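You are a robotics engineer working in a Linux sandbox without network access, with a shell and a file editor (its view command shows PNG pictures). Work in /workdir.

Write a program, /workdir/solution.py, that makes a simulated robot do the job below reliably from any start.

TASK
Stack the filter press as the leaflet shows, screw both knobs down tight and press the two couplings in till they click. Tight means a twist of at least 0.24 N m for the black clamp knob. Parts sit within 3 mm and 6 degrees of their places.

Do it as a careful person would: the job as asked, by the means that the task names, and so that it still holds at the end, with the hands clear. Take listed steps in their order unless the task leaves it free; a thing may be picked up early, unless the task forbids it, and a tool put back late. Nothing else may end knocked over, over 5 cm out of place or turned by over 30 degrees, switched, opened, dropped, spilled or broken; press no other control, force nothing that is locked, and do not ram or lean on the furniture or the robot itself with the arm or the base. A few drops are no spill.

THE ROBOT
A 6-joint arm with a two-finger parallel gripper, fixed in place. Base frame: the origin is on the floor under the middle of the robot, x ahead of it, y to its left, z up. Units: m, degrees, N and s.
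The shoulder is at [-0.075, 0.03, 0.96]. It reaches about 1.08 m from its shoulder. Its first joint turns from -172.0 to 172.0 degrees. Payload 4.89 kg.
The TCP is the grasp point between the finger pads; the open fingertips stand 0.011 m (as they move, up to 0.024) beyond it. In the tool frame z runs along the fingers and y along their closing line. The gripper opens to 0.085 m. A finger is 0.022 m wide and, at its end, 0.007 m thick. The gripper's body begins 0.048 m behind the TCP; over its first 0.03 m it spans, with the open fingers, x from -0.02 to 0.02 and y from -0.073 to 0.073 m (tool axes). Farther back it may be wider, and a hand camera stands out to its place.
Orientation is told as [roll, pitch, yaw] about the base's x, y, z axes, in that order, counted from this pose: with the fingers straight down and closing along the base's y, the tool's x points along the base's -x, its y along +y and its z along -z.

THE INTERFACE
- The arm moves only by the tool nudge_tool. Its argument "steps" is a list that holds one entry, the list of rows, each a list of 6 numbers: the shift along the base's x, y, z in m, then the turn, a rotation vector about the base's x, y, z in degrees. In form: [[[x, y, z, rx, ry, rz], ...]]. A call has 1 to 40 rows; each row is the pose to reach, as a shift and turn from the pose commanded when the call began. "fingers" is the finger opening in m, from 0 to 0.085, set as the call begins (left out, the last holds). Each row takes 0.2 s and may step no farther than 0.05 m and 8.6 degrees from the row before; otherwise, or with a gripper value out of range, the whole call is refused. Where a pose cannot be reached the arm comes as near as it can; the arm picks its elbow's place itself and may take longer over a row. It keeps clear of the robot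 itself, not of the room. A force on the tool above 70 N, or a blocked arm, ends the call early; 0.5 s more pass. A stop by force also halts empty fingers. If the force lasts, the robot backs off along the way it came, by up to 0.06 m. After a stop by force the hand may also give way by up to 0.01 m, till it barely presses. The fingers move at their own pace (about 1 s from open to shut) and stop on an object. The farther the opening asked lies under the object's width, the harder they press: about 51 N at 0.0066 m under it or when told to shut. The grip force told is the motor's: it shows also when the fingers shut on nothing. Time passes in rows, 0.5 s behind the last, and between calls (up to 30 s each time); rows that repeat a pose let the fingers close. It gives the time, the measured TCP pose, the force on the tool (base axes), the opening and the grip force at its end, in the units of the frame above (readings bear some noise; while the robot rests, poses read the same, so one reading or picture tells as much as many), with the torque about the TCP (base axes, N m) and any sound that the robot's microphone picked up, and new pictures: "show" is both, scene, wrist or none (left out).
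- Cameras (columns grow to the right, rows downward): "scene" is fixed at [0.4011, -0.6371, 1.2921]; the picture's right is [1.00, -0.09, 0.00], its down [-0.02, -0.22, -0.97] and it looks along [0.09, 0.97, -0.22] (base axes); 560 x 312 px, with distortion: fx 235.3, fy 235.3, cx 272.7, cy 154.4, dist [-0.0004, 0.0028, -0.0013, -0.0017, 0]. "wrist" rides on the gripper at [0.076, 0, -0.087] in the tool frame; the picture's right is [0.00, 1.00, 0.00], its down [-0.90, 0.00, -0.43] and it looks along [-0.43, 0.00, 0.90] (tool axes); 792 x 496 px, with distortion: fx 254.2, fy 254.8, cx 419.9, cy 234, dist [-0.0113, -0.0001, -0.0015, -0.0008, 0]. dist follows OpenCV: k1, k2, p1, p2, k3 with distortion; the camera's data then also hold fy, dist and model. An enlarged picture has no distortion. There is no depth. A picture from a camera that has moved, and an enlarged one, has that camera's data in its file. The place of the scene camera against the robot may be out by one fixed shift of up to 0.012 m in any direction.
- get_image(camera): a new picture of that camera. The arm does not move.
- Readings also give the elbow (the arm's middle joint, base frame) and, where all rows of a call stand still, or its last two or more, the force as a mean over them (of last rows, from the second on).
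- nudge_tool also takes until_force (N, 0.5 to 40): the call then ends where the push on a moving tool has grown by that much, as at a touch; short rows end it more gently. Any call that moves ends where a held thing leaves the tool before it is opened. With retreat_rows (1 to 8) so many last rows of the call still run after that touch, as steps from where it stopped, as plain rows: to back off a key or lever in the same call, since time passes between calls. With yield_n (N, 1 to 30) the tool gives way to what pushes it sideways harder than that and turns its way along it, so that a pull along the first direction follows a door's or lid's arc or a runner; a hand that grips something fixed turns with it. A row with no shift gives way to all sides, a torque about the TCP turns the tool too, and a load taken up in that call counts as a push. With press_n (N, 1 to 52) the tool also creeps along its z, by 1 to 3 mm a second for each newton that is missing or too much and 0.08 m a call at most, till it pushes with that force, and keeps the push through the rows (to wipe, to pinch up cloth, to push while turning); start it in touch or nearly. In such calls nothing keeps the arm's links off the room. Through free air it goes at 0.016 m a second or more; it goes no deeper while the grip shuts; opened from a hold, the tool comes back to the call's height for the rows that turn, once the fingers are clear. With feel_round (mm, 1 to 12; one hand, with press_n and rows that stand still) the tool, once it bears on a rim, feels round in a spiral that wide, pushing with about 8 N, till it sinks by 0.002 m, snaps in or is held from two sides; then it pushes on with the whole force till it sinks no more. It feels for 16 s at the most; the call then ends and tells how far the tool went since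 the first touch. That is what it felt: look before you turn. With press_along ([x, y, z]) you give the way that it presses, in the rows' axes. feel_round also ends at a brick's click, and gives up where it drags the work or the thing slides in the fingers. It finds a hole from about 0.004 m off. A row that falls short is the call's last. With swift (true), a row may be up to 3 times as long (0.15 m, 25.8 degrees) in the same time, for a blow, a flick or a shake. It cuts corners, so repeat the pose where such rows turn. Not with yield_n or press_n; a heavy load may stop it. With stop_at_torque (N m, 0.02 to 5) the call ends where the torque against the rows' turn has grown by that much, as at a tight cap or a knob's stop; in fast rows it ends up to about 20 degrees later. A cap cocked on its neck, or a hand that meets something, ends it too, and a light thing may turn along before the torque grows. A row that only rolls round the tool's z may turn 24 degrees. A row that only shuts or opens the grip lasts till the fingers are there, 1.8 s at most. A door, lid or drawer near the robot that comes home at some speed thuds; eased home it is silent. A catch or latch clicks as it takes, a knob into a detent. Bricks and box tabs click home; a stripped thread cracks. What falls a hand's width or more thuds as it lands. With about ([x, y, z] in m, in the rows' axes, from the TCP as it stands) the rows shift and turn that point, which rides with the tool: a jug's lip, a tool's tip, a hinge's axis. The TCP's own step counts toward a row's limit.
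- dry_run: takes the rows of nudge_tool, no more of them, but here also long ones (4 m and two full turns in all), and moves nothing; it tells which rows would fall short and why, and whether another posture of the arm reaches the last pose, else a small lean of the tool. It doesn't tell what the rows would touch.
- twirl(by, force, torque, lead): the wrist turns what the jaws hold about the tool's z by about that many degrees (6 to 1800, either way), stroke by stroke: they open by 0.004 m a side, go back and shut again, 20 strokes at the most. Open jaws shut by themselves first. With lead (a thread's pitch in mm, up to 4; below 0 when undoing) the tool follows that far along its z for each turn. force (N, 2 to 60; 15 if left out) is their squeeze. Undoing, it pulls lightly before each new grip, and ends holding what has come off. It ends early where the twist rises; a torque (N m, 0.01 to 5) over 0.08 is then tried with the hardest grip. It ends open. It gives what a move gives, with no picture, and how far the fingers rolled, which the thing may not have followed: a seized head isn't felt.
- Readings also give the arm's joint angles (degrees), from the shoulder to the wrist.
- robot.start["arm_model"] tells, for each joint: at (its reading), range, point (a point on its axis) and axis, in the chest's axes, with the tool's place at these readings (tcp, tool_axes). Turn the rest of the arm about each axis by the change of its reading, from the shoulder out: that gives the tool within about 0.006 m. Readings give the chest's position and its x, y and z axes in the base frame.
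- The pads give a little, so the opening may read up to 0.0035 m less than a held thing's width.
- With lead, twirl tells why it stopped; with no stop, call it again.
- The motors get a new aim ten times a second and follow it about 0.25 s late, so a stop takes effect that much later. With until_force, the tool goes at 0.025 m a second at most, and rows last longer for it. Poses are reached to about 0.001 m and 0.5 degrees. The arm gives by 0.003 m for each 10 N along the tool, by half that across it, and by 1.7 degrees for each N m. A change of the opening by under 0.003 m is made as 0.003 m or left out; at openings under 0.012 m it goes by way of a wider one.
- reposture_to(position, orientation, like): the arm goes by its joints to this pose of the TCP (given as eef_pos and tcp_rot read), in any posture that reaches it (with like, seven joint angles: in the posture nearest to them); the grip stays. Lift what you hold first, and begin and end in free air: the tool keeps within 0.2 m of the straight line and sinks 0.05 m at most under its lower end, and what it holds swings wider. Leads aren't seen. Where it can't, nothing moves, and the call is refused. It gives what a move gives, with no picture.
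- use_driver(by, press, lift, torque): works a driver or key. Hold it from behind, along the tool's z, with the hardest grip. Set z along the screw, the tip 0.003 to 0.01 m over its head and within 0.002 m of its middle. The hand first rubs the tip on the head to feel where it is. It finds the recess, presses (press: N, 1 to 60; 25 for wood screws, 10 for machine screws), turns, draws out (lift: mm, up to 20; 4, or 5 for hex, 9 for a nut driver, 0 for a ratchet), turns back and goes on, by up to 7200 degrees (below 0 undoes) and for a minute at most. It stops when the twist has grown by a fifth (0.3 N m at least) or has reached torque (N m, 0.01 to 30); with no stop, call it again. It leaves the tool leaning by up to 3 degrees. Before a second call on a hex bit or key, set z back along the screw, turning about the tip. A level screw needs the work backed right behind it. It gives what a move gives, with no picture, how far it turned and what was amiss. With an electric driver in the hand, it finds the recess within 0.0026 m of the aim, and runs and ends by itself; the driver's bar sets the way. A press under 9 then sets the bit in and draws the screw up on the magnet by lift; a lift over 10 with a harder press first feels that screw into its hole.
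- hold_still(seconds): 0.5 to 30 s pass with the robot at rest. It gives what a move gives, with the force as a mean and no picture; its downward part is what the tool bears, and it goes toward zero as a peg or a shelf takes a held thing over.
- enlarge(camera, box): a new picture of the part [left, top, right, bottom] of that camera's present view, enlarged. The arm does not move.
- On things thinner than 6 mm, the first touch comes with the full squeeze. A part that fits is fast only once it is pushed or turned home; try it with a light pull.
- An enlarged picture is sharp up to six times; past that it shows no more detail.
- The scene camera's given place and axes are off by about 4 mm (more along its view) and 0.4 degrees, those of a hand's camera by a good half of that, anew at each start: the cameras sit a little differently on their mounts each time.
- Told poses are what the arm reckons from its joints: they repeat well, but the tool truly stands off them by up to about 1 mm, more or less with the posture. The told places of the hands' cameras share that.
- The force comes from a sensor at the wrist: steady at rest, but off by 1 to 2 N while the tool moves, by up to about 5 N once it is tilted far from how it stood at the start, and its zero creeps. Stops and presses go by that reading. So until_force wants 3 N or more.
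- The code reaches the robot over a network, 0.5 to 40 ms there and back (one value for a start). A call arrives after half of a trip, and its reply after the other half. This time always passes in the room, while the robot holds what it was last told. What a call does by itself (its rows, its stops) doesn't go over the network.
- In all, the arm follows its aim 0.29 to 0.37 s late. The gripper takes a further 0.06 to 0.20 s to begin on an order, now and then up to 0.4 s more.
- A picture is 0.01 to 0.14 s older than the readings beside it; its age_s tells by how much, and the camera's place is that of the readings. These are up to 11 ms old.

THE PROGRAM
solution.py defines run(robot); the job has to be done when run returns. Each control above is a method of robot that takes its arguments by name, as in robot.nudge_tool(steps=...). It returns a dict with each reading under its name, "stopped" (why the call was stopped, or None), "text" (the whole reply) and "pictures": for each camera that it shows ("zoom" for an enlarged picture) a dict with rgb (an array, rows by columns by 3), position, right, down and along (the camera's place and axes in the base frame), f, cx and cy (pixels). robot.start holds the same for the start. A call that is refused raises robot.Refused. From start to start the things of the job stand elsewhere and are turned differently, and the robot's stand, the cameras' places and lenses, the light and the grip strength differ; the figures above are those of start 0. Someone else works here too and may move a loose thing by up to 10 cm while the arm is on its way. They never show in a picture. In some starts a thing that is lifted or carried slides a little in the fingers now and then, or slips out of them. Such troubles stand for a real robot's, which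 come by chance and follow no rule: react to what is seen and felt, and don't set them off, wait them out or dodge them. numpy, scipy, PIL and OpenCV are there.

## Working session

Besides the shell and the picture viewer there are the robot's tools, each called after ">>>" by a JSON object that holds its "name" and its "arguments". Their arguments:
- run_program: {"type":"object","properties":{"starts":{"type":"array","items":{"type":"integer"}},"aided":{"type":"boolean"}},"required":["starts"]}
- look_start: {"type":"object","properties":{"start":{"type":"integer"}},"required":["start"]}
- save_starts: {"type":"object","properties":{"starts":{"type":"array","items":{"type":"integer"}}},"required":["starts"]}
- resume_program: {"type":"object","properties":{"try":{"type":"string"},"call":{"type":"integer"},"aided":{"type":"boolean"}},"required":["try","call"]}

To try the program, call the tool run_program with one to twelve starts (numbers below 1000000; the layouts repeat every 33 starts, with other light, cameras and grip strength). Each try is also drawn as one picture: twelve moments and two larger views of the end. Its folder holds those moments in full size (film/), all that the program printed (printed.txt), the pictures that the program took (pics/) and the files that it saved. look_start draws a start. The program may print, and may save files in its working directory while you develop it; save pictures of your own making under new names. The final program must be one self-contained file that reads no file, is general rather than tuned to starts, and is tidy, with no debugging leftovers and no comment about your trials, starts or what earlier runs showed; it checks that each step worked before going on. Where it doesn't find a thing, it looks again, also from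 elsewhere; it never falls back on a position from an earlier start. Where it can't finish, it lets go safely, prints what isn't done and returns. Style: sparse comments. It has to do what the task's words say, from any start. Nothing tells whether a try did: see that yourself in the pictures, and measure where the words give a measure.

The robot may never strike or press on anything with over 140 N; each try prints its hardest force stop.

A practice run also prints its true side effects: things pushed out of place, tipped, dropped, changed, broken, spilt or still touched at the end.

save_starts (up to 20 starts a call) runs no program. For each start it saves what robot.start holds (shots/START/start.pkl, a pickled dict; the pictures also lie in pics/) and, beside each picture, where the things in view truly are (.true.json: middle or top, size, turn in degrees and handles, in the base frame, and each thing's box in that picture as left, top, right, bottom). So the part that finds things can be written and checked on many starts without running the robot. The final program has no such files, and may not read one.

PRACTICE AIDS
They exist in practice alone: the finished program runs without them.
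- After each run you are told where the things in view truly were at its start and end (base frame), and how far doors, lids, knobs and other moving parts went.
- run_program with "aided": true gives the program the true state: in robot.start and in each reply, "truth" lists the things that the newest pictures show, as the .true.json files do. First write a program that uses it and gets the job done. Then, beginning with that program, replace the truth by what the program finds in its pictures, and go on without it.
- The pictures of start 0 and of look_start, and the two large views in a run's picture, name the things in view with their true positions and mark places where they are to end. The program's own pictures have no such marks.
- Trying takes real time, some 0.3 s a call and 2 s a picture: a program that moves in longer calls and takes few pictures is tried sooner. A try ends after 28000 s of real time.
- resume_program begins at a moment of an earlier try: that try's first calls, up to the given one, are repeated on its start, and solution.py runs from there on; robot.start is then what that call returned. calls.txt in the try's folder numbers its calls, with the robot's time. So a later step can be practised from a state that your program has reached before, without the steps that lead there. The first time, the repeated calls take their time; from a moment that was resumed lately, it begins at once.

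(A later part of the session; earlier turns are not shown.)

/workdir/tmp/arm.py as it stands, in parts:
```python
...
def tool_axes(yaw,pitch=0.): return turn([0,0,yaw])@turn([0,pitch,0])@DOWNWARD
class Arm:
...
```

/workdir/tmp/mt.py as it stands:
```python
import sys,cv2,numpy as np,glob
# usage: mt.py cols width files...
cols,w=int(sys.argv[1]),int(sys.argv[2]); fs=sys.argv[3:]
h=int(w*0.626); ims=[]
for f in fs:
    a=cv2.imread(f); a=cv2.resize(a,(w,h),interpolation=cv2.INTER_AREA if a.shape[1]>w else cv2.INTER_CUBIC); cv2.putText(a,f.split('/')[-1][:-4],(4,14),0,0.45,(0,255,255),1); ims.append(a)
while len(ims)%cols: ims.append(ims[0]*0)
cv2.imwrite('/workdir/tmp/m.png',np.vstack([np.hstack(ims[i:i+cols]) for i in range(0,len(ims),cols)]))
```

>>> {"name": "run_program", "arguments": {"starts": [11,17], "aided": true}}

```text
start 11: the program ran to its end; ended at 20 s after 10 calls; force stops 0; side effects: none; picture: runs/013_start11/film.png
truly, at the start (base frame, m): blue drain plate middle [0.461, 0.32, 0.745], turned -180.0 degrees; white filter pad middle [0.714, 0.356, 0.756], turned -47.0 degrees; yellow spacer frame middle [0.318, 0.492, 0.745], turned 132.0 degrees; blue drain plate middle [0.409, 0.626, 0.745], turned 34.0 degrees; black filter pad middle [0.78, 0.417, 0.756], turned -47.0 degrees; yellow spacer frame middle [0.206, 0.77, 0.745], turned 122.0 degrees; blue drain plate middle [0.536, 0.676, 0.745], turned -44.0 degrees; brown filter pad middle [0.648, 0.294, 0.756], turned -47.0 degrees; yellow spacer frame middle [0.388, 0.832, 0.745], turned -146.0 degrees; steel head plate middle [0.831, 0.277, 0.747], turned -3.0 degrees; white sleeve middle [0.66, 0.576, 0.751], turned 107.0 degrees; white sleeve middle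 [0.934, 0.443, 0.751], turned 13.0 degrees; black clamp knob middle [0.507, 0.161, 0.75], turned -19.0 degrees; black clamp knob middle [1.044, 0.409, 0.75], turned 156.0 degrees; red inlet coupling middle [0.356, 0.55, 0.748], turned 31.0 degrees; green outlet coupling middle [0.413, 0.452, 0.748], turned -35.0 degrees
truly, at the end (base frame, m): blue drain plate middle [0.461, 0.32, 0.745], turned -180.0 degrees; white filter pad middle [0.714, 0.356, 0.756], turned -47.0 degrees; yellow spacer frame middle [0.318, 0.492, 0.745], turned 132.0 degrees; blue drain plate middle [0.409, 0.626, 0.745], turned 34.0 degrees; black filter pad middle [0.78, 0.417, 0.756], turned -47.0 degrees; yellow spacer frame middle [0.206, 0.77, 0.745], turned 122.0 degrees; blue drain plate middle [0.536, 0.676, 0.745], turned -44.0 degrees; brown filter pad middle [0.648, 0.294, 0.756], turned -47.0 degrees; yellow spacer frame middle [0.388, 0.832, 0.745], turned -146.0 degrees; steel head plate middle [0.831, 0.277, 0.747], turned -3.0 degrees; white sleeve middle [0.66, 0.576, 0.751], turned 107.0 degrees; white sleeve middle [0.934, 0.443, 0.751], turned 13.0 degrees; black clamp knob middle [0.507, 0.161, 0.75], turned -19.0 degrees; black clamp knob middle [1.044, 0.409, 0.75], turned 156.0 degrees; green outlet coupling middle [0.413, 0.452, 0.748], turned -35.0 degrees; filter press base middle [0.58, 0.495, 0.817], turned -45.0 degrees

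start 17: the program ran to its end; ended at 25 s after 10 calls; force stops 0; side effects: none; picture: runs/013_start17/film.png
truly, at the start (base frame, m): blue drain plate middle [0.825, -0.356, 0.745], turned -67.0 degrees; white filter pad middle [0.365, -0.568, 0.756], turned -127.0 degrees; yellow spacer frame middle [0.736, -0.237, 0.745], turned 76.0 degrees; blue drain plate middle [0.696, -0.363, 0.745], turned 137.0 degrees; black filter pad middle [0.437, -0.622, 0.756], turned -127.0 degrees; yellow spacer frame middle [0.46, -0.127, 0.745], turned -135.0 degrees; blue drain plate middle [0.549, -0.245, 0.745], turned -149.0 degrees; brown filter pad middle [0.293, -0.514, 0.756], turned -127.0 degrees; yellow spacer frame middle [0.99, -0.359, 0.745], turned -25.0 degrees; steel head plate middle [0.303, -0.703, 0.747], turned -116.0 degrees; white sleeve middle [0.418, -0.747, 0.751], turned 51.0 degrees; white sleeve middle [0.202, -0.547, 0.751], turned 66.0 degrees; black clamp knob middle [0.38, -0.809, 0.75], turned 131.0 degrees; black clamp knob middle [0.459, -0.791, 0.75], turned 69.0 degrees; red inlet coupling middle [0.61, -0.558, 0.748], turned -150.0 degrees; green outlet coupling middle [0.274, -0.397, 0.748], turned 158.0 degrees
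truly, at the end (base frame, m): blue drain plate middle [0.825, -0.356, 0.745], turned -67.0 degrees; white filter pad middle [0.365, -0.568, 0.756], turned -127.0 degrees; yellow spacer frame middle [0.736, -0.237, 0.745], turned 76.0 degrees; blue drain plate middle [0.696, -0.363, 0.745], turned 137.0 degrees; black filter pad middle [0.437, -0.622, 0.756], turned -127.0 degrees; yellow spacer frame middle [0.46, -0.127, 0.745], turned -135.0 degrees; blue drain plate middle [0.549, -0.245, 0.745], turned -149.0 degrees; brown filter pad middle [0.293, -0.514, 0.756], turned -127.0 degrees; yellow spacer frame middle [0.99, -0.359, 0.745], turned -25.0 degrees; steel head plate middle [0.303, -0.703, 0.747], turned -116.0 degrees; white sleeve middle [0.418, -0.747, 0.751], turned 51.0 degrees; white sleeve middle [0.202, -0.547, 0.751], turned 66.0 degrees; black clamp knob middle [0.38, -0.809, 0.75], turned 131.0 degrees; black clamp knob middle [0.459, -0.791, 0.75], turned 69.0 degrees; red inlet coupling middle [0.61, -0.558, 0.748], turned -150.0 degrees; green outlet coupling middle [0.274, -0.397, 0.748], turned 158.0 degrees
```

```bash
cd /workdir/runs/013_start11/pics; python3 ../../../tmp/mt.py 3 600 $(ls *wrist.png *zoom.png | tail -9)
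```

```text
(no output)
```

View /workdir/tmp/m.png

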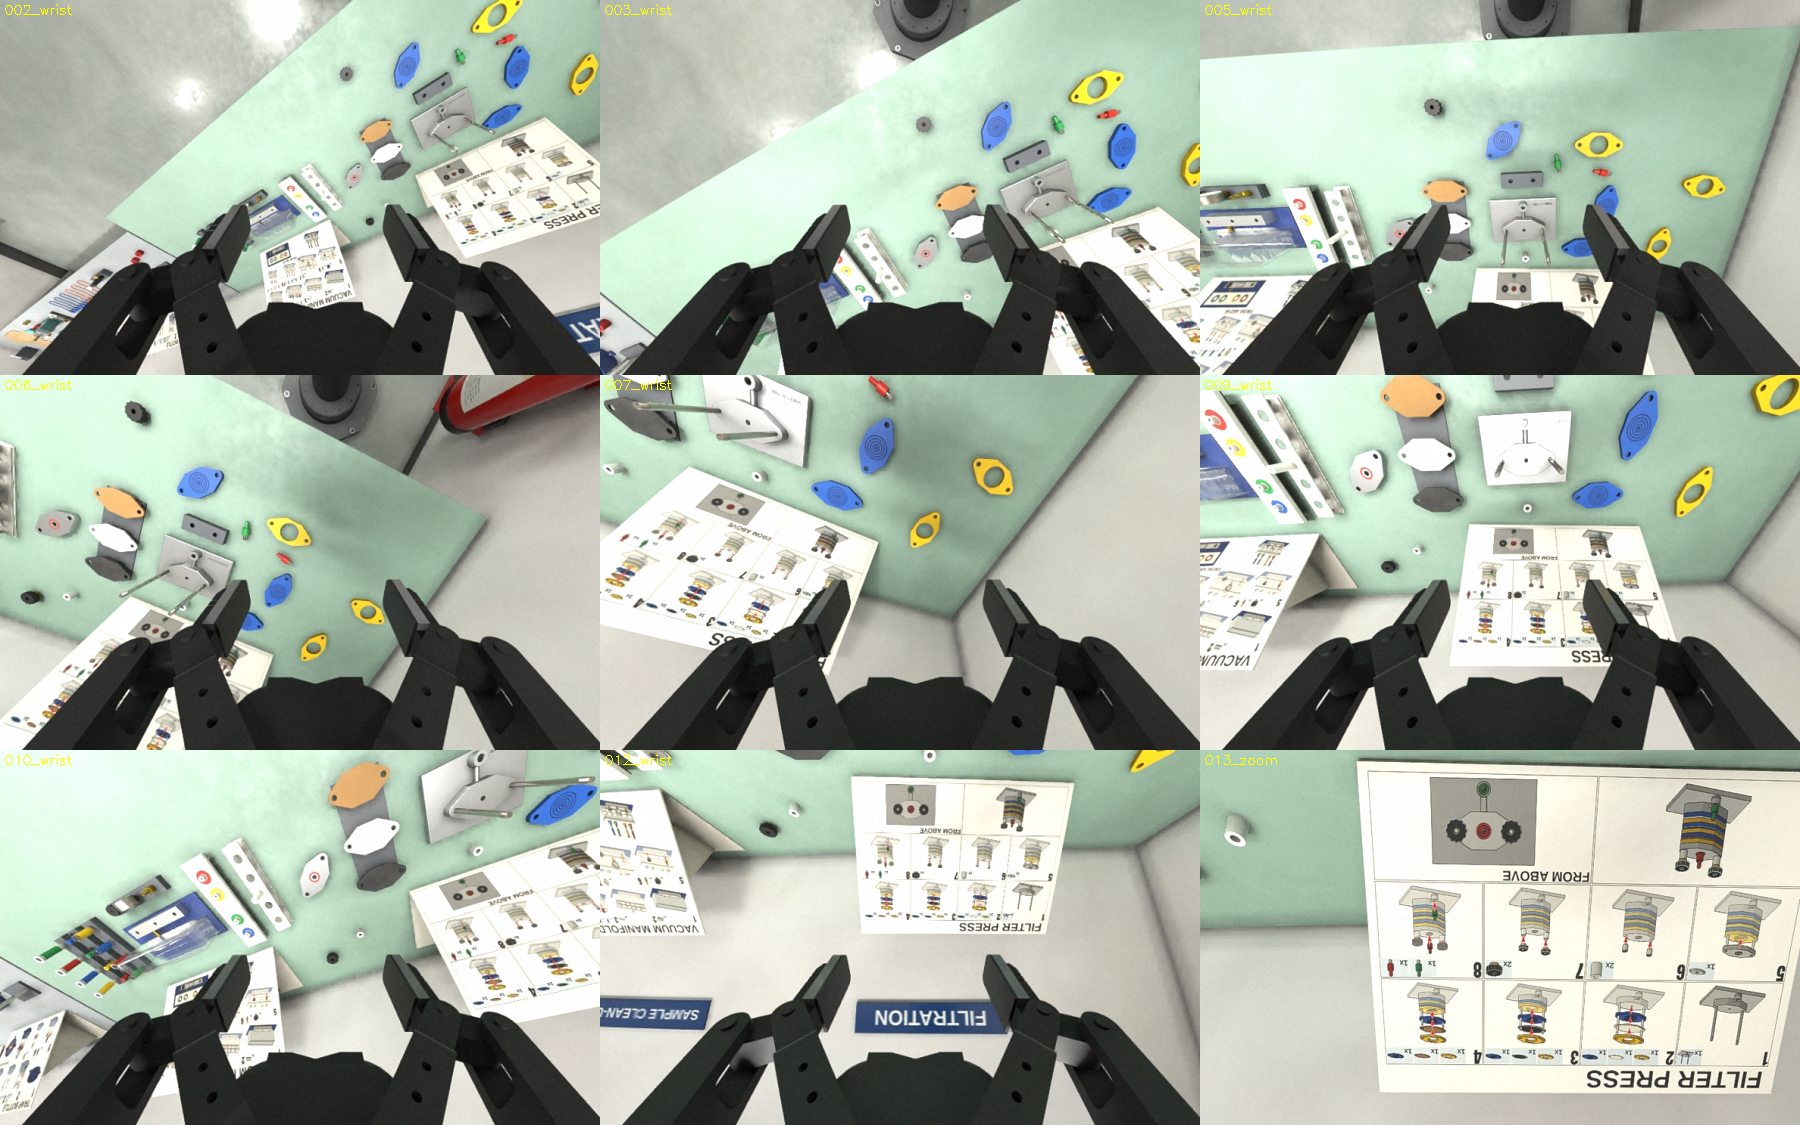

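>>> {"name": "run_program", "arguments": {"starts": [0,1,2,3,4,5,6,7,8,9,10], "aided": true}}

```text
start 0: the program ran to its end; ended at 17 s after 10 calls; force stops 1, the hardest at 86 N; side effects: none; picture: runs/014_start0/film.png
truly, at the start (base frame, m): blue drain plate middle [0.47, 0.554, 0.745], turned -39.0 degrees; white filter pad middle [0.699, 0.31, 0.756], turned -41.0 degrees; yellow spacer frame middle [0.314, 0.448, 0.745], turned 160.0 degrees; blue drain plate middle [0.526, 0.622, 0.745], turned -46.0 degrees; black filter pad middle [0.758, 0.377, 0.756], turned -41.0 degrees; yellow spacer frame middle [0.449, 0.786, 0.745], turned -42.0 degrees; blue drain plate middle [0.597, 0.679, 0.745], turned -35.0 degrees; brown filter pad middle [0.639, 0.242, 0.756], turned -41.0 degrees; yellow spacer frame middle [0.592, 0.864, 0.745], turned 7.0 degrees; steel head plate middle [0.724, 0.119, 0.747], turned 100.0 degrees; white sleeve middle [0.913, 0.324, 0.751], turned -161.0 degrees; white sleeve middle [0.81, 0.186, 0.751], turned -57.0 degrees; black clamp knob middle [0.753, 0.542, 0.75], turned 40.0 degrees; black clamp knob middle [0.835, 0.412, 0.75], turned 64.0 degrees; red inlet coupling middle [0.519, 0.323, 0.748], turned 117.0 degrees
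truly, at the end (base frame, m): blue drain plate middle [0.47, 0.554, 0.745], turned -39.0 degrees; white filter pad middle [0.699, 0.31, 0.756], turned -41.0 degrees; yellow spacer frame middle [0.314, 0.448, 0.745], turned 160.0 degrees; blue drain plate middle [0.526, 0.622, 0.745], turned -46.0 degrees; black filter pad middle [0.758, 0.377, 0.756], turned -41.0 degrees; yellow spacer frame middle [0.449, 0.786, 0.745], turned -42.0 degrees; blue drain plate middle [0.597, 0.679, 0.745], turned -35.0 degrees; brown filter pad middle [0.639, 0.242, 0.756], turned -41.0 degrees; yellow spacer frame middle [0.592, 0.864, 0.745], turned 7.0 degrees; steel head plate middle [0.724, 0.119, 0.747], turned 100.0 degrees; white sleeve middle [0.913, 0.324, 0.751], turned -161.0 degrees; white sleeve middle [0.81, 0.186, 0.751], turned -57.0 degrees; black clamp knob middle [0.753, 0.542, 0.75], turned 40.0 degrees; black clamp knob middle [0.835, 0.412, 0.75], turned 64.0 degrees; red inlet coupling middle [0.519, 0.323, 0.748], turned 117.0 degrees; coupling block middle [0.571, 0.416, 0.749], turned -45.0 degrees
stopped in row 2: the force on the tool passed its limit at 86 N (the readings are from after the stop); the commanded pose is now the measured one

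start 1: the program ran to its end; ended at 18 s after 10 calls; force stops 0; side effects: none; picture: runs/014_start1/film.png
truly, at the start (base frame, m): blue drain plate middle [0.359, 0.601, 0.745], turned -129.0 degrees; white filter pad middle [0.615, 0.367, 0.756], turned -42.0 degrees; yellow spacer frame middle [0.25, 0.677, 0.745], turned -46.0 degrees; blue drain plate middle [0.337, 0.408, 0.745], turned -85.0 degrees; black filter pad middle [0.675, 0.433, 0.756], turned -42.0 degrees; yellow spacer frame middle [0.317, 0.74, 0.745], turned -38.0 degrees; blue drain plate middle [0.423, 0.817, 0.745], turned -146.0 degrees; brown filter pad middle [0.554, 0.3, 0.756], turned -42.0 degrees; yellow spacer frame middle [0.22, 0.843, 0.745], turned -20.0 degrees; steel head plate middle [0.641, 0.172, 0.747], turned 170.0 degrees; white sleeve middle [0.598, 0.649, 0.751], turned 130.0 degrees; white sleeve middle [0.664, 0.604, 0.751], turned -12.0 degrees; black clamp knob middle [0.751, 0.346, 0.75], turned -132.0 degrees; black clamp knob middle [0.933, 0.525, 0.75], turned -83.0 degrees; red inlet coupling middle [0.465, 0.644, 0.748], turned 59.0 degrees; green outlet coupling middle [0.399, 0.518, 0.748], turned -35.0 degrees
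truly, at the end (base frame, m): blue drain plate middle [0.359, 0.601, 0.745], turned -129.0 degrees; white filter pad middle [0.615, 0.367, 0.756], turned -42.0 degrees; yellow spacer frame middle [0.25, 0.677, 0.745], turned -46.0 degrees; blue drain plate middle [0.337, 0.408, 0.745], turned -85.0 degrees; black filter pad middle [0.675, 0.433, 0.756], turned -42.0 degrees; yellow spacer frame middle [0.317, 0.74, 0.745], turned -38.0 degrees; blue drain plate middle [0.423, 0.817, 0.745], turned -146.0 degrees; brown filter pad middle [0.554, 0.3, 0.756], turned -42.0 degrees; yellow spacer frame middle [0.22, 0.843, 0.745], turned -20.0 degrees; steel head plate middle [0.641, 0.172, 0.747], turned 170.0 degrees; white sleeve middle [0.598, 0.649, 0.751], turned 130.0 degrees; white sleeve middle [0.664, 0.604, 0.751], turned -12.0 degrees; black clamp knob middle [0.751, 0.346, 0.75], turned -132.0 degrees; black clamp knob middle [0.933, 0.525, 0.75], turned -83.0 degrees; red inlet coupling middle [0.465, 0.644, 0.748], turned 59.0 degrees; filter press base middle [0.545, 0.531, 0.817], turned -45.0 degrees

start 2: the program ran to its end; ended at 22 s after 10 calls; force stops 0; side effects: none; picture: runs/014_start2/film.png
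truly, at the start (base frame, m): blue drain plate middle [0.491, -0.125, 0.745], turned 109.0 degrees; white filter pad middle [0.699, -0.336, 0.756], turned -94.0 degrees; yellow spacer frame middle [0.455, 0.151, 0.745], turned -5.0 degrees; blue drain plate middle [0.479, 0.006, 0.745], turned 176.0 degrees; black filter pad middle [0.789, -0.342, 0.756], turned -94.0 degrees; yellow spacer frame middle [0.667, 0.165, 0.745], turned -95.0 degrees; blue drain plate middle [0.793, 0.009, 0.745], turned -118.0 degrees; brown filter pad middle [0.61, -0.33, 0.756], turned -94.0 degrees; yellow spacer frame middle [0.854, 0.149, 0.745], turned 176.0 degrees; steel head plate middle [0.603, -0.491, 0.747], turned 99.0 degrees; white sleeve middle [0.529, -0.262, 0.751], turned 174.0 degrees; white sleeve middle [0.668, -0.474, 0.751], turned -35.0 degrees; black clamp knob middle [0.839, -0.207, 0.75], turned -168.0 degrees; black clamp knob middle [0.721, -0.48, 0.75], turned 21.0 degrees; red inlet coupling middle [0.486, -0.22, 0.748], turned -73.0 degrees; green outlet coupling middle [0.698, 0.054, 0.748], turned 32.0 degrees
truly, at the end (base frame, m): blue drain plate middle [0.491, -0.125, 0.745], turned 109.0 degrees; white filter pad middle [0.699, -0.336, 0.756], turned -94.0 degrees; yellow spacer frame middle [0.455, 0.151, 0.745], turned -5.0 degrees; blue drain plate middle [0.479, 0.006, 0.745], turned 176.0 degrees; black filter pad middle [0.789, -0.342, 0.756], turned -94.0 degrees; yellow spacer frame middle [0.667, 0.165, 0.745], turned -95.0 degrees; blue drain plate middle [0.793, 0.009, 0.745], turned -118.0 degrees; brown filter pad middle [0.61, -0.33, 0.756], turned -94.0 degrees; yellow spacer frame middle [0.854, 0.149, 0.745], turned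 176.0 degrees; steel head plate middle [0.603, -0.491, 0.747], turned 99.0 degrees; white sleeve middle [0.529, -0.262, 0.751], turned 174.0 degrees; white sleeve middle [0.668, -0.474, 0.751], turned -35.0 degrees; black clamp knob middle [0.839, -0.207, 0.75], turned -168.0 degrees; black clamp knob middle [0.721, -0.48, 0.75], turned 21.0 degrees; red inlet coupling middle [0.486, -0.22, 0.748], turned -73.0 degrees; green outlet coupling middle [0.698, 0.054, 0.748], turned 32.0 degrees

start 3: the program ran to its end; ended at 21 s after 10 calls; force stops 0; side effects: none; picture: runs/014_start3/film.png
truly, at the start (base frame, m): blue drain plate middle [0.361, 0.61, 0.745], turned -169.0 degrees; white filter pad middle [0.732, 0.457, 0.756], turned -59.0 degrees; yellow spacer frame middle [0.28, 0.764, 0.745], turned -169.0 degrees; blue drain plate middle [0.459, 0.72, 0.745], turned 16.0 degrees; black filter pad middle [0.809, 0.504, 0.756], turned -59.0 degrees; yellow spacer frame middle [0.371, 0.844, 0.745], turned -39.0 degrees; blue drain plate middle [0.557, 0.78, 0.745], turned -46.0 degrees; brown filter pad middle [0.655, 0.411, 0.756], turned -59.0 degrees; yellow spacer frame middle [0.527, 0.904, 0.745], turned -140.0 degrees; steel head plate middle [0.446, 0.444, 0.747], turned -97.0 degrees; green outlet coupling middle [0.542, 0.367, 0.748], turned 103.0 degrees
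truly, at the end (base frame, m): blue drain plate middle [0.361, 0.61, 0.745], turned -169.0 degrees; white filter pad middle [0.732, 0.457, 0.756], turned -59.0 degrees; yellow spacer frame middle [0.28, 0.764, 0.745], turned -169.0 degrees; blue drain plate middle [0.459, 0.72, 0.745], turned 16.0 degrees; black filter pad middle [0.809, 0.504, 0.756], turned -59.0 degrees; yellow spacer frame middle [0.371, 0.844, 0.745], turned -39.0 degrees; blue drain plate middle [0.557, 0.78, 0.745], turned -46.0 degrees; brown filter pad middle [0.655, 0.411, 0.756], turned -59.0 degrees; yellow spacer frame middle [0.527, 0.904, 0.745], turned -140.0 degrees; steel head plate middle [0.446, 0.444, 0.747], turned -97.0 degrees; black clamp knob middle [0.878, 0.393, 0.75], turned -148.0 degrees; black clamp knob middle [0.902, 0.337, 0.75], turned -50.0 degrees; red inlet coupling middle [0.681, 0.691, 0.748], turned -72.0 degrees; filter press base middle [0.616, 0.601, 0.817], turned -45.0 degrees; leaflet middle [0.795, 0.791, 0.873], turned -45.0 degrees; coupling block middle [0.536, 0.522, 0.749], turned -45.0 degrees

start 4: the program ran to its end; ended at 19 s after 10 calls; force stops 0; side effects: none; picture: runs/014_start4/film.png
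truly, at the start (base frame, m): blue drain plate middle [0.246, 0.553, 0.745], turned -85.0 degrees; white filter pad middle [0.734, 0.402, 0.756], turned -45.0 degrees; yellow spacer frame middle [0.31, 0.678, 0.745], turned -23.0 degrees; blue drain plate middle [0.473, 0.624, 0.745], turned -41.0 degrees; black filter pad middle [0.798, 0.465, 0.756], turned -45.0 degrees; yellow spacer frame middle [0.375, 0.766, 0.745], turned -26.0 degrees; blue drain plate middle [0.538, 0.694, 0.745], turned -40.0 degrees; brown filter pad middle [0.67, 0.338, 0.756], turned -45.0 degrees; yellow spacer frame middle [0.481, 0.874, 0.745], turned 57.0 degrees; steel head plate middle [0.753, 0.229, 0.747], turned -88.0 degrees; white sleeve middle [0.858, 0.249, 0.751], turned 97.0 degrees; white sleeve middle [0.545, 0.295, 0.751], turned 99.0 degrees; black clamp knob middle [0.901, 0.414, 0.75], turned 113.0 degrees; black clamp knob middle [0.826, 0.344, 0.75], turned 32.0 degrees; red inlet coupling middle [0.448, 0.376, 0.748], turned -180.0 degrees; green outlet coupling middle [0.57, 0.377, 0.748], turned -161.0 degrees
truly, at the end (base frame, m): blue drain plate middle [0.246, 0.553, 0.745], turned -85.0 degrees; white filter pad middle [0.734, 0.402, 0.756], turned -45.0 degrees; yellow spacer frame middle [0.31, 0.678, 0.745], turned -23.0 degrees; blue drain plate middle [0.473, 0.624, 0.745], turned -41.0 degrees; black filter pad middle [0.798, 0.465, 0.756], turned -45.0 degrees; yellow spacer frame middle [0.375, 0.766, 0.745], turned -26.0 degrees; blue drain plate middle [0.538, 0.694, 0.745], turned -40.0 degrees; brown filter pad middle [0.67, 0.338, 0.756], turned -45.0 degrees; yellow spacer frame middle [0.481, 0.874, 0.745], turned 57.0 degrees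; steel head plate middle [0.753, 0.229, 0.747], turned -88.0 degrees; white sleeve middle [0.858, 0.249, 0.751], turned 97.0 degrees; white sleeve middle [0.545, 0.295, 0.751], turned 99.0 degrees; black clamp knob middle [0.901, 0.414, 0.75], turned 113.0 degrees; black clamp knob middle [0.826, 0.344, 0.75], turned 32.0 degrees; green outlet coupling middle [0.57, 0.377, 0.748], turned -161.0 degrees; filter press base middle [0.616, 0.531, 0.817], turned -45.0 degrees

start 5: the program ran to its end; ended at 20 s after 10 calls; force stops 0; side effects: none; picture: runs/014_start5/film.png
truly, at the start (base frame, m): blue drain plate middle [0.52, 0.657, 0.745], turned -144.0 degrees; white filter pad middle [0.805, 0.402, 0.756], turned -45.0 degrees; yellow spacer frame middle [0.297, 0.651, 0.745], turned 89.0 degrees; blue drain plate middle [0.489, 0.416, 0.745], turned -72.0 degrees; black filter pad middle [0.868, 0.465, 0.756], turned -45.0 degrees; yellow spacer frame middle [0.412, 0.748, 0.745], turned -82.0 degrees; blue drain plate middle [0.462, 0.899, 0.745], turned 93.0 degrees; brown filter pad middle [0.741, 0.338, 0.756], turned -45.0 degrees; yellow spacer frame middle [0.387, 0.545, 0.745], turned 54.0 degrees; steel head plate middle [0.73, 0.171, 0.747], turned -100.0 degrees; white sleeve middle [0.729, 0.632, 0.751], turned -33.0 degrees; white sleeve middle [0.982, 0.468, 0.751], turned 142.0 degrees; black clamp knob middle [0.888, 0.333, 0.75], turned 115.0 degrees; black clamp knob middle [0.835, 0.278, 0.75], turned 74.0 degrees; red inlet coupling middle [0.606, 0.623, 0.748], turned -46.0 degrees; green outlet coupling middle [0.646, 0.371, 0.748], turned 157.0 degrees
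truly, at the end (base frame, m): blue drain plate middle [0.52, 0.657, 0.745], turned -144.0 degrees; white filter pad middle [0.805, 0.402, 0.756], turned -45.0 degrees; yellow spacer frame middle [0.297, 0.651, 0.745], turned 89.0 degrees; blue drain plate middle [0.489, 0.416, 0.745], turned -72.0 degrees; black filter pad middle [0.868, 0.465, 0.756], turned -45.0 degrees; yellow spacer frame middle [0.412, 0.748, 0.745], turned -82.0 degrees; blue drain plate middle [0.462, 0.899, 0.745], turned 93.0 degrees; brown filter pad middle [0.741, 0.338, 0.756], turned -45.0 degrees; yellow spacer frame middle [0.387, 0.545, 0.745], turned 54.0 degrees; steel head plate middle [0.73, 0.171, 0.747], turned -100.0 degrees; white sleeve middle [0.729, 0.632, 0.751], turned -33.0 degrees; white sleeve middle [0.982, 0.468, 0.751], turned 142.0 degrees; black clamp knob middle [0.835, 0.278, 0.75], turned 74.0 degrees; red inlet coupling middle [0.606, 0.623, 0.748], turned -46.0 degrees; green outlet coupling middle [0.646, 0.371, 0.748], turned 157.0 degrees; filter press base middle [0.686, 0.531, 0.817], turned -45.0 degrees

start 6: the program ran to its end; ended at 19 s after 10 calls; force stops 0; side effects: none; picture: runs/014_start6/film.png
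truly, at the start (base frame, m): blue drain plate middle [0.414, 0.397, 0.745], turned -160.0 degrees; white filter pad middle [0.686, 0.425, 0.756], turned -42.0 degrees; yellow spacer frame middle [0.254, 0.738, 0.745], turned -34.0 degrees; blue drain plate middle [0.648, 0.663, 0.745], turned -48.0 degrees; black filter pad middle [0.746, 0.491, 0.756], turned -42.0 degrees; yellow spacer frame middle [0.334, 0.817, 0.745], turned -49.0 degrees; blue drain plate middle [0.491, 0.738, 0.745], turned -8.0 degrees; brown filter pad middle [0.626, 0.358, 0.756], turned -42.0 degrees; yellow spacer frame middle [0.409, 0.918, 0.745], turned 55.0 degrees; steel head plate middle [0.689, 0.242, 0.747], turned 72.0 degrees; white sleeve middle [0.866, 0.523, 0.751], turned -177.0 degrees; white sleeve middle [0.561, 0.417, 0.751], turned 1.0 degrees; black clamp knob middle [0.865, 0.353, 0.75], turned -164.0 degrees; black clamp knob middle [0.994, 0.452, 0.75], turned 115.0 degrees; red inlet coupling middle [0.381, 0.633, 0.748], turned 169.0 degrees; green outlet coupling middle [0.391, 0.558, 0.748], turned 144.0 degrees
truly, at the end (base frame, m): blue drain plate middle [0.414, 0.397, 0.745], turned -160.0 degrees; white filter pad middle [0.686, 0.425, 0.756], turned -42.0 degrees; yellow spacer frame middle [0.254, 0.738, 0.745], turned -34.0 degrees; blue drain plate middle [0.648, 0.663, 0.745], turned -48.0 degrees; black filter pad middle [0.746, 0.491, 0.756], turned -42.0 degrees; yellow spacer frame middle [0.334, 0.817, 0.745], turned -49.0 degrees; blue drain plate middle [0.491, 0.738, 0.745], turned -8.0 degrees; brown filter pad middle [0.626, 0.358, 0.756], turned -42.0 degrees; yellow spacer frame middle [0.409, 0.918, 0.745], turned 55.0 degrees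; steel head plate middle [0.689, 0.242, 0.747], turned 72.0 degrees; white sleeve middle [0.866, 0.523, 0.751], turned -177.0 degrees; white sleeve middle [0.561, 0.417, 0.751], turned 1.0 degrees; black clamp knob middle [0.865, 0.353, 0.75], turned -164.0 degrees; black clamp knob middle [0.994, 0.452, 0.75], turned 115.0 degrees; filter press base middle [0.58, 0.566, 0.817], turned -45.0 degrees; coupling block middle [0.501, 0.486, 0.749], turned -45.0 degrees

start 7: the program ran to its end; ended at 22 s after 10 calls; force stops 0; side effects: none; picture: runs/014_start7/film.png
truly, at the start (base frame, m): blue drain plate middle [0.512, 0.053, 0.745], turned 18.0 degrees; white filter pad middle [0.69, -0.293, 0.756], turned -88.0 degrees; yellow spacer frame middle [0.583, 0.32, 0.745], turned -108.0 degrees; blue drain plate middle [0.687, 0.064, 0.745], turned 110.0 degrees; black filter pad middle [0.779, -0.29, 0.756], turned -88.0 degrees; yellow spacer frame middle [0.699, 0.236, 0.745], turned -89.0 degrees; blue drain plate middle [0.819, 0.027, 0.745], turned -87.0 degrees; brown filter pad middle [0.6, -0.296, 0.756], turned -88.0 degrees; yellow spacer frame middle [0.896, 0.169, 0.745], turned -43.0 degrees; steel head plate middle [0.886, -0.441, 0.747], turned 52.0 degrees; white sleeve middle [0.477, -0.174, 0.751], turned 91.0 degrees; white sleeve middle [0.557, -0.422, 0.751], turned -118.0 degrees; black clamp knob middle [0.403, -0.309, 0.75], turned -6.0 degrees; black clamp knob middle [0.661, -0.425, 0.75], turned 153.0 degrees; red inlet coupling middle [0.51, -0.018, 0.748], turned -91.0 degrees; green outlet coupling middle [0.523, -0.111, 0.748], turned -119.0 degrees
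truly, at the end (base frame, m): blue drain plate middle [0.512, 0.053, 0.745], turned 18.0 degrees; white filter pad middle [0.69, -0.293, 0.756], turned -88.0 degrees; yellow spacer frame middle [0.583, 0.32, 0.745], turned -108.0 degrees; blue drain plate middle [0.687, 0.064, 0.745], turned 110.0 degrees; black filter pad middle [0.779, -0.29, 0.756], turned -88.0 degrees; yellow spacer frame middle [0.699, 0.236, 0.745], turned -89.0 degrees; blue drain plate middle [0.819, 0.027, 0.745], turned -87.0 degrees; brown filter pad middle [0.6, -0.296, 0.756], turned -88.0 degrees; yellow spacer frame middle [0.896, 0.169, 0.745], turned -43.0 degrees; steel head plate middle [0.886, -0.441, 0.747], turned 52.0 degrees; white sleeve middle [0.477, -0.174, 0.751], turned 91.0 degrees; white sleeve middle [0.557, -0.422, 0.751], turned -118.0 degrees; black clamp knob middle [0.661, -0.425, 0.75], turned 153.0 degrees; red inlet coupling middle [0.51, -0.018, 0.748], turned -91.0 degrees; green outlet coupling middle [0.523, -0.111, 0.748], turned -119.0 degrees; filter press base middle [0.711, -0.11, 0.817], turned -90.0 degrees

start 8: the program ran to its end; ended at 19 s after 10 calls; force stops 0; side effects: none; picture: runs/014_start8/film.png
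truly, at the start (base frame, m): blue drain plate middle [0.422, 0.383, 0.745], turned -180.0 degrees; white filter pad middle [0.788, 0.328, 0.756], turned -42.0 degrees; yellow spacer frame middle [0.337, 0.498, 0.745], turned 162.0 degrees; blue drain plate middle [0.526, 0.526, 0.745], turned -49.0 degrees; black filter pad middle [0.849, 0.394, 0.756], turned -42.0 degrees; yellow spacer frame middle [0.397, 0.608, 0.745], turned -57.0 degrees; blue drain plate middle [0.568, 0.605, 0.745], turned 138.0 degrees; brown filter pad middle [0.727, 0.262, 0.756], turned -42.0 degrees; yellow spacer frame middle [0.613, 0.757, 0.745], turned 138.0 degrees; steel head plate middle [0.691, 0.134, 0.747], turned 108.0 degrees; white sleeve middle [0.842, 0.157, 0.751], turned -120.0 degrees; white sleeve middle [0.918, 0.26, 0.751], turned 81.0 degrees; black clamp knob middle [0.861, 0.22, 0.75], turned -27.0 degrees; black clamp knob middle [0.954, 0.212, 0.75], turned 3.0 degrees; red inlet coupling middle [0.545, 0.307, 0.748], turned 124.0 degrees; green outlet coupling middle [0.63, 0.258, 0.748], turned 13.0 degrees
truly, at the end (base frame, m): blue drain plate middle [0.422, 0.383, 0.745], turned -180.0 degrees; white filter pad middle [0.788, 0.328, 0.756], turned -42.0 degrees; yellow spacer frame middle [0.337, 0.498, 0.745], turned 162.0 degrees; blue drain plate middle [0.526, 0.526, 0.745], turned -49.0 degrees; black filter pad middle [0.849, 0.394, 0.756], turned -42.0 degrees; yellow spacer frame middle [0.397, 0.608, 0.745], turned -57.0 degrees; blue drain plate middle [0.568, 0.605, 0.745], turned 138.0 degrees; brown filter pad middle [0.727, 0.262, 0.756], turned -42.0 degrees; yellow spacer frame middle [0.613, 0.757, 0.745], turned 138.0 degrees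; steel head plate middle [0.691, 0.134, 0.747], turned 108.0 degrees; white sleeve middle [0.918, 0.26, 0.751], turned 81.0 degrees; black clamp knob middle [0.954, 0.212, 0.75], turned 3.0 degrees; red inlet coupling middle [0.545, 0.307, 0.748], turned 124.0 degrees; green outlet coupling middle [0.63, 0.258, 0.748], turned 13.0 degrees; filter press base middle [0.686, 0.46, 0.817], turned -45.0 degrees; coupling block middle [0.607, 0.38, 0.749], turned -45.0 degrees

start 9: the program ran to its end; ended at 19 s after 10 calls; force stops 0; side effects: none; picture: runs/014_start9/film.png
truly, at the start (base frame, m): blue drain plate middle [0.421, 0.588, 0.745], turned -45.0 degrees; white filter pad middle [0.739, 0.377, 0.756], turned -43.0 degrees; yellow spacer frame middle [0.265, 0.546, 0.745], turned 22.0 degrees; blue drain plate middle [0.435, 0.413, 0.745], turned 126.0 degrees; black filter pad middle [0.8, 0.443, 0.756], turned -43.0 degrees; yellow spacer frame middle [0.433, 0.713, 0.745], turned 146.0 degrees; blue drain plate middle [0.548, 0.732, 0.745], turned -36.0 degrees; brown filter pad middle [0.678, 0.311, 0.756], turned -43.0 degrees; yellow spacer frame middle [0.397, 0.895, 0.745], turned 101.0 degrees; steel head plate middle [0.899, 0.349, 0.747], turned 158.0 degrees; white sleeve middle [0.57, 0.201, 0.751], turned 163.0 degrees; white sleeve middle [0.747, 0.149, 0.751], turned -143.0 degrees; black clamp knob middle [0.711, 0.596, 0.75], turned 115.0 degrees; black clamp knob middle [0.938, 0.504, 0.75], turned 62.0 degrees; red inlet coupling middle [0.556, 0.268, 0.748], turned -121.0 degrees; green outlet coupling middle [0.474, 0.517, 0.748], turned 23.0 degrees
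truly, at the end (base frame, m): blue drain plate middle [0.421, 0.588, 0.745], turned -45.0 degrees; white filter pad middle [0.739, 0.377, 0.756], turned -43.0 degrees; yellow spacer frame middle [0.265, 0.546, 0.745], turned 22.0 degrees; blue drain plate middle [0.435, 0.413, 0.745], turned 126.0 degrees; black filter pad middle [0.8, 0.443, 0.756], turned -43.0 degrees; yellow spacer frame middle [0.433, 0.713, 0.745], turned 146.0 degrees; blue drain plate middle [0.548, 0.732, 0.745], turned -36.0 degrees; brown filter pad middle [0.678, 0.311, 0.756], turned -43.0 degrees; yellow spacer frame middle [0.397, 0.895, 0.745], turned 101.0 degrees; steel head plate middle [0.899, 0.349, 0.747], turned 158.0 degrees; white sleeve middle [0.57, 0.201, 0.751], turned 163.0 degrees; white sleeve middle [0.747, 0.149, 0.751], turned -143.0 degrees; black clamp knob middle [0.711, 0.596, 0.75], turned 115.0 degrees; black clamp knob middle [0.938, 0.504, 0.75], turned 62.0 degrees; red inlet coupling middle [0.556, 0.268, 0.748], turned -121.0 degrees; green outlet coupling middle [0.474, 0.517, 0.748], turned 23.0 degrees

start 10: the program ran to its end; ended at 18 s after 10 calls; force stops 0; side effects: none; picture: runs/014_start10/film.png
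truly, at the start (base frame, m): blue drain plate middle [0.424, 0.516, 0.745], turned -55.0 degrees; white filter pad middle [0.757, 0.336, 0.756], turned -55.0 degrees; yellow spacer frame middle [0.217, 0.633, 0.745], turned 134.0 degrees; blue drain plate middle [0.548, 0.646, 0.745], turned 145.0 degrees; black filter pad middle [0.83, 0.388, 0.756], turned -55.0 degrees; yellow spacer frame middle [0.408, 0.343, 0.745], turned 67.0 degrees; blue drain plate middle [0.349, 0.731, 0.745], turned -84.0 degrees; brown filter pad middle [0.683, 0.284, 0.756], turned -55.0 degrees; yellow spacer frame middle [0.528, 0.844, 0.745], turned -17.0 degrees; steel head plate middle [0.746, 0.091, 0.747], turned 43.0 degrees; white sleeve middle [0.7, 0.148, 0.751], turned 140.0 degrees; white sleeve middle [0.556, 0.239, 0.751], turned -67.0 degrees; black clamp knob middle [0.668, 0.558, 0.75], turned 62.0 degrees; black clamp knob middle [0.911, 0.254, 0.75], turned -88.0 degrees; red inlet coupling middle [0.495, 0.303, 0.748], turned -175.0 degrees; green outlet coupling middle [0.493, 0.554, 0.748], turned 39.0 degrees
truly, at the end (base frame, m): blue drain plate middle [0.424, 0.516, 0.745], turned -55.0 degrees; white filter pad middle [0.757, 0.336, 0.756], turned -55.0 degrees; yellow spacer frame middle [0.217, 0.633, 0.745], turned 134.0 degrees; blue drain plate middle [0.548, 0.646, 0.745], turned 145.0 degrees; black filter pad middle [0.83, 0.388, 0.756], turned -55.0 degrees; yellow spacer frame middle [0.408, 0.343, 0.745], turned 67.0 degrees; blue drain plate middle [0.349, 0.731, 0.745], turned -84.0 degrees; brown filter pad middle [0.683, 0.284, 0.756], turned -55.0 degrees; yellow spacer frame middle [0.528, 0.844, 0.745], turned -17.0 degrees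; steel head plate middle [0.746, 0.091, 0.747], turned 43.0 degrees; white sleeve middle [0.7, 0.148, 0.751], turned 140.0 degrees; white sleeve middle [0.556, 0.239, 0.751], turned -67.0 degrees; black clamp knob middle [0.668, 0.558, 0.75], turned 62.0 degrees; black clamp knob middle [0.911, 0.254, 0.75], turned -88.0 degrees; red inlet coupling middle [0.495, 0.303, 0.748], turned -175.0 degrees; green outlet coupling middle [0.493, 0.554, 0.748], turned 39.0 degrees
```

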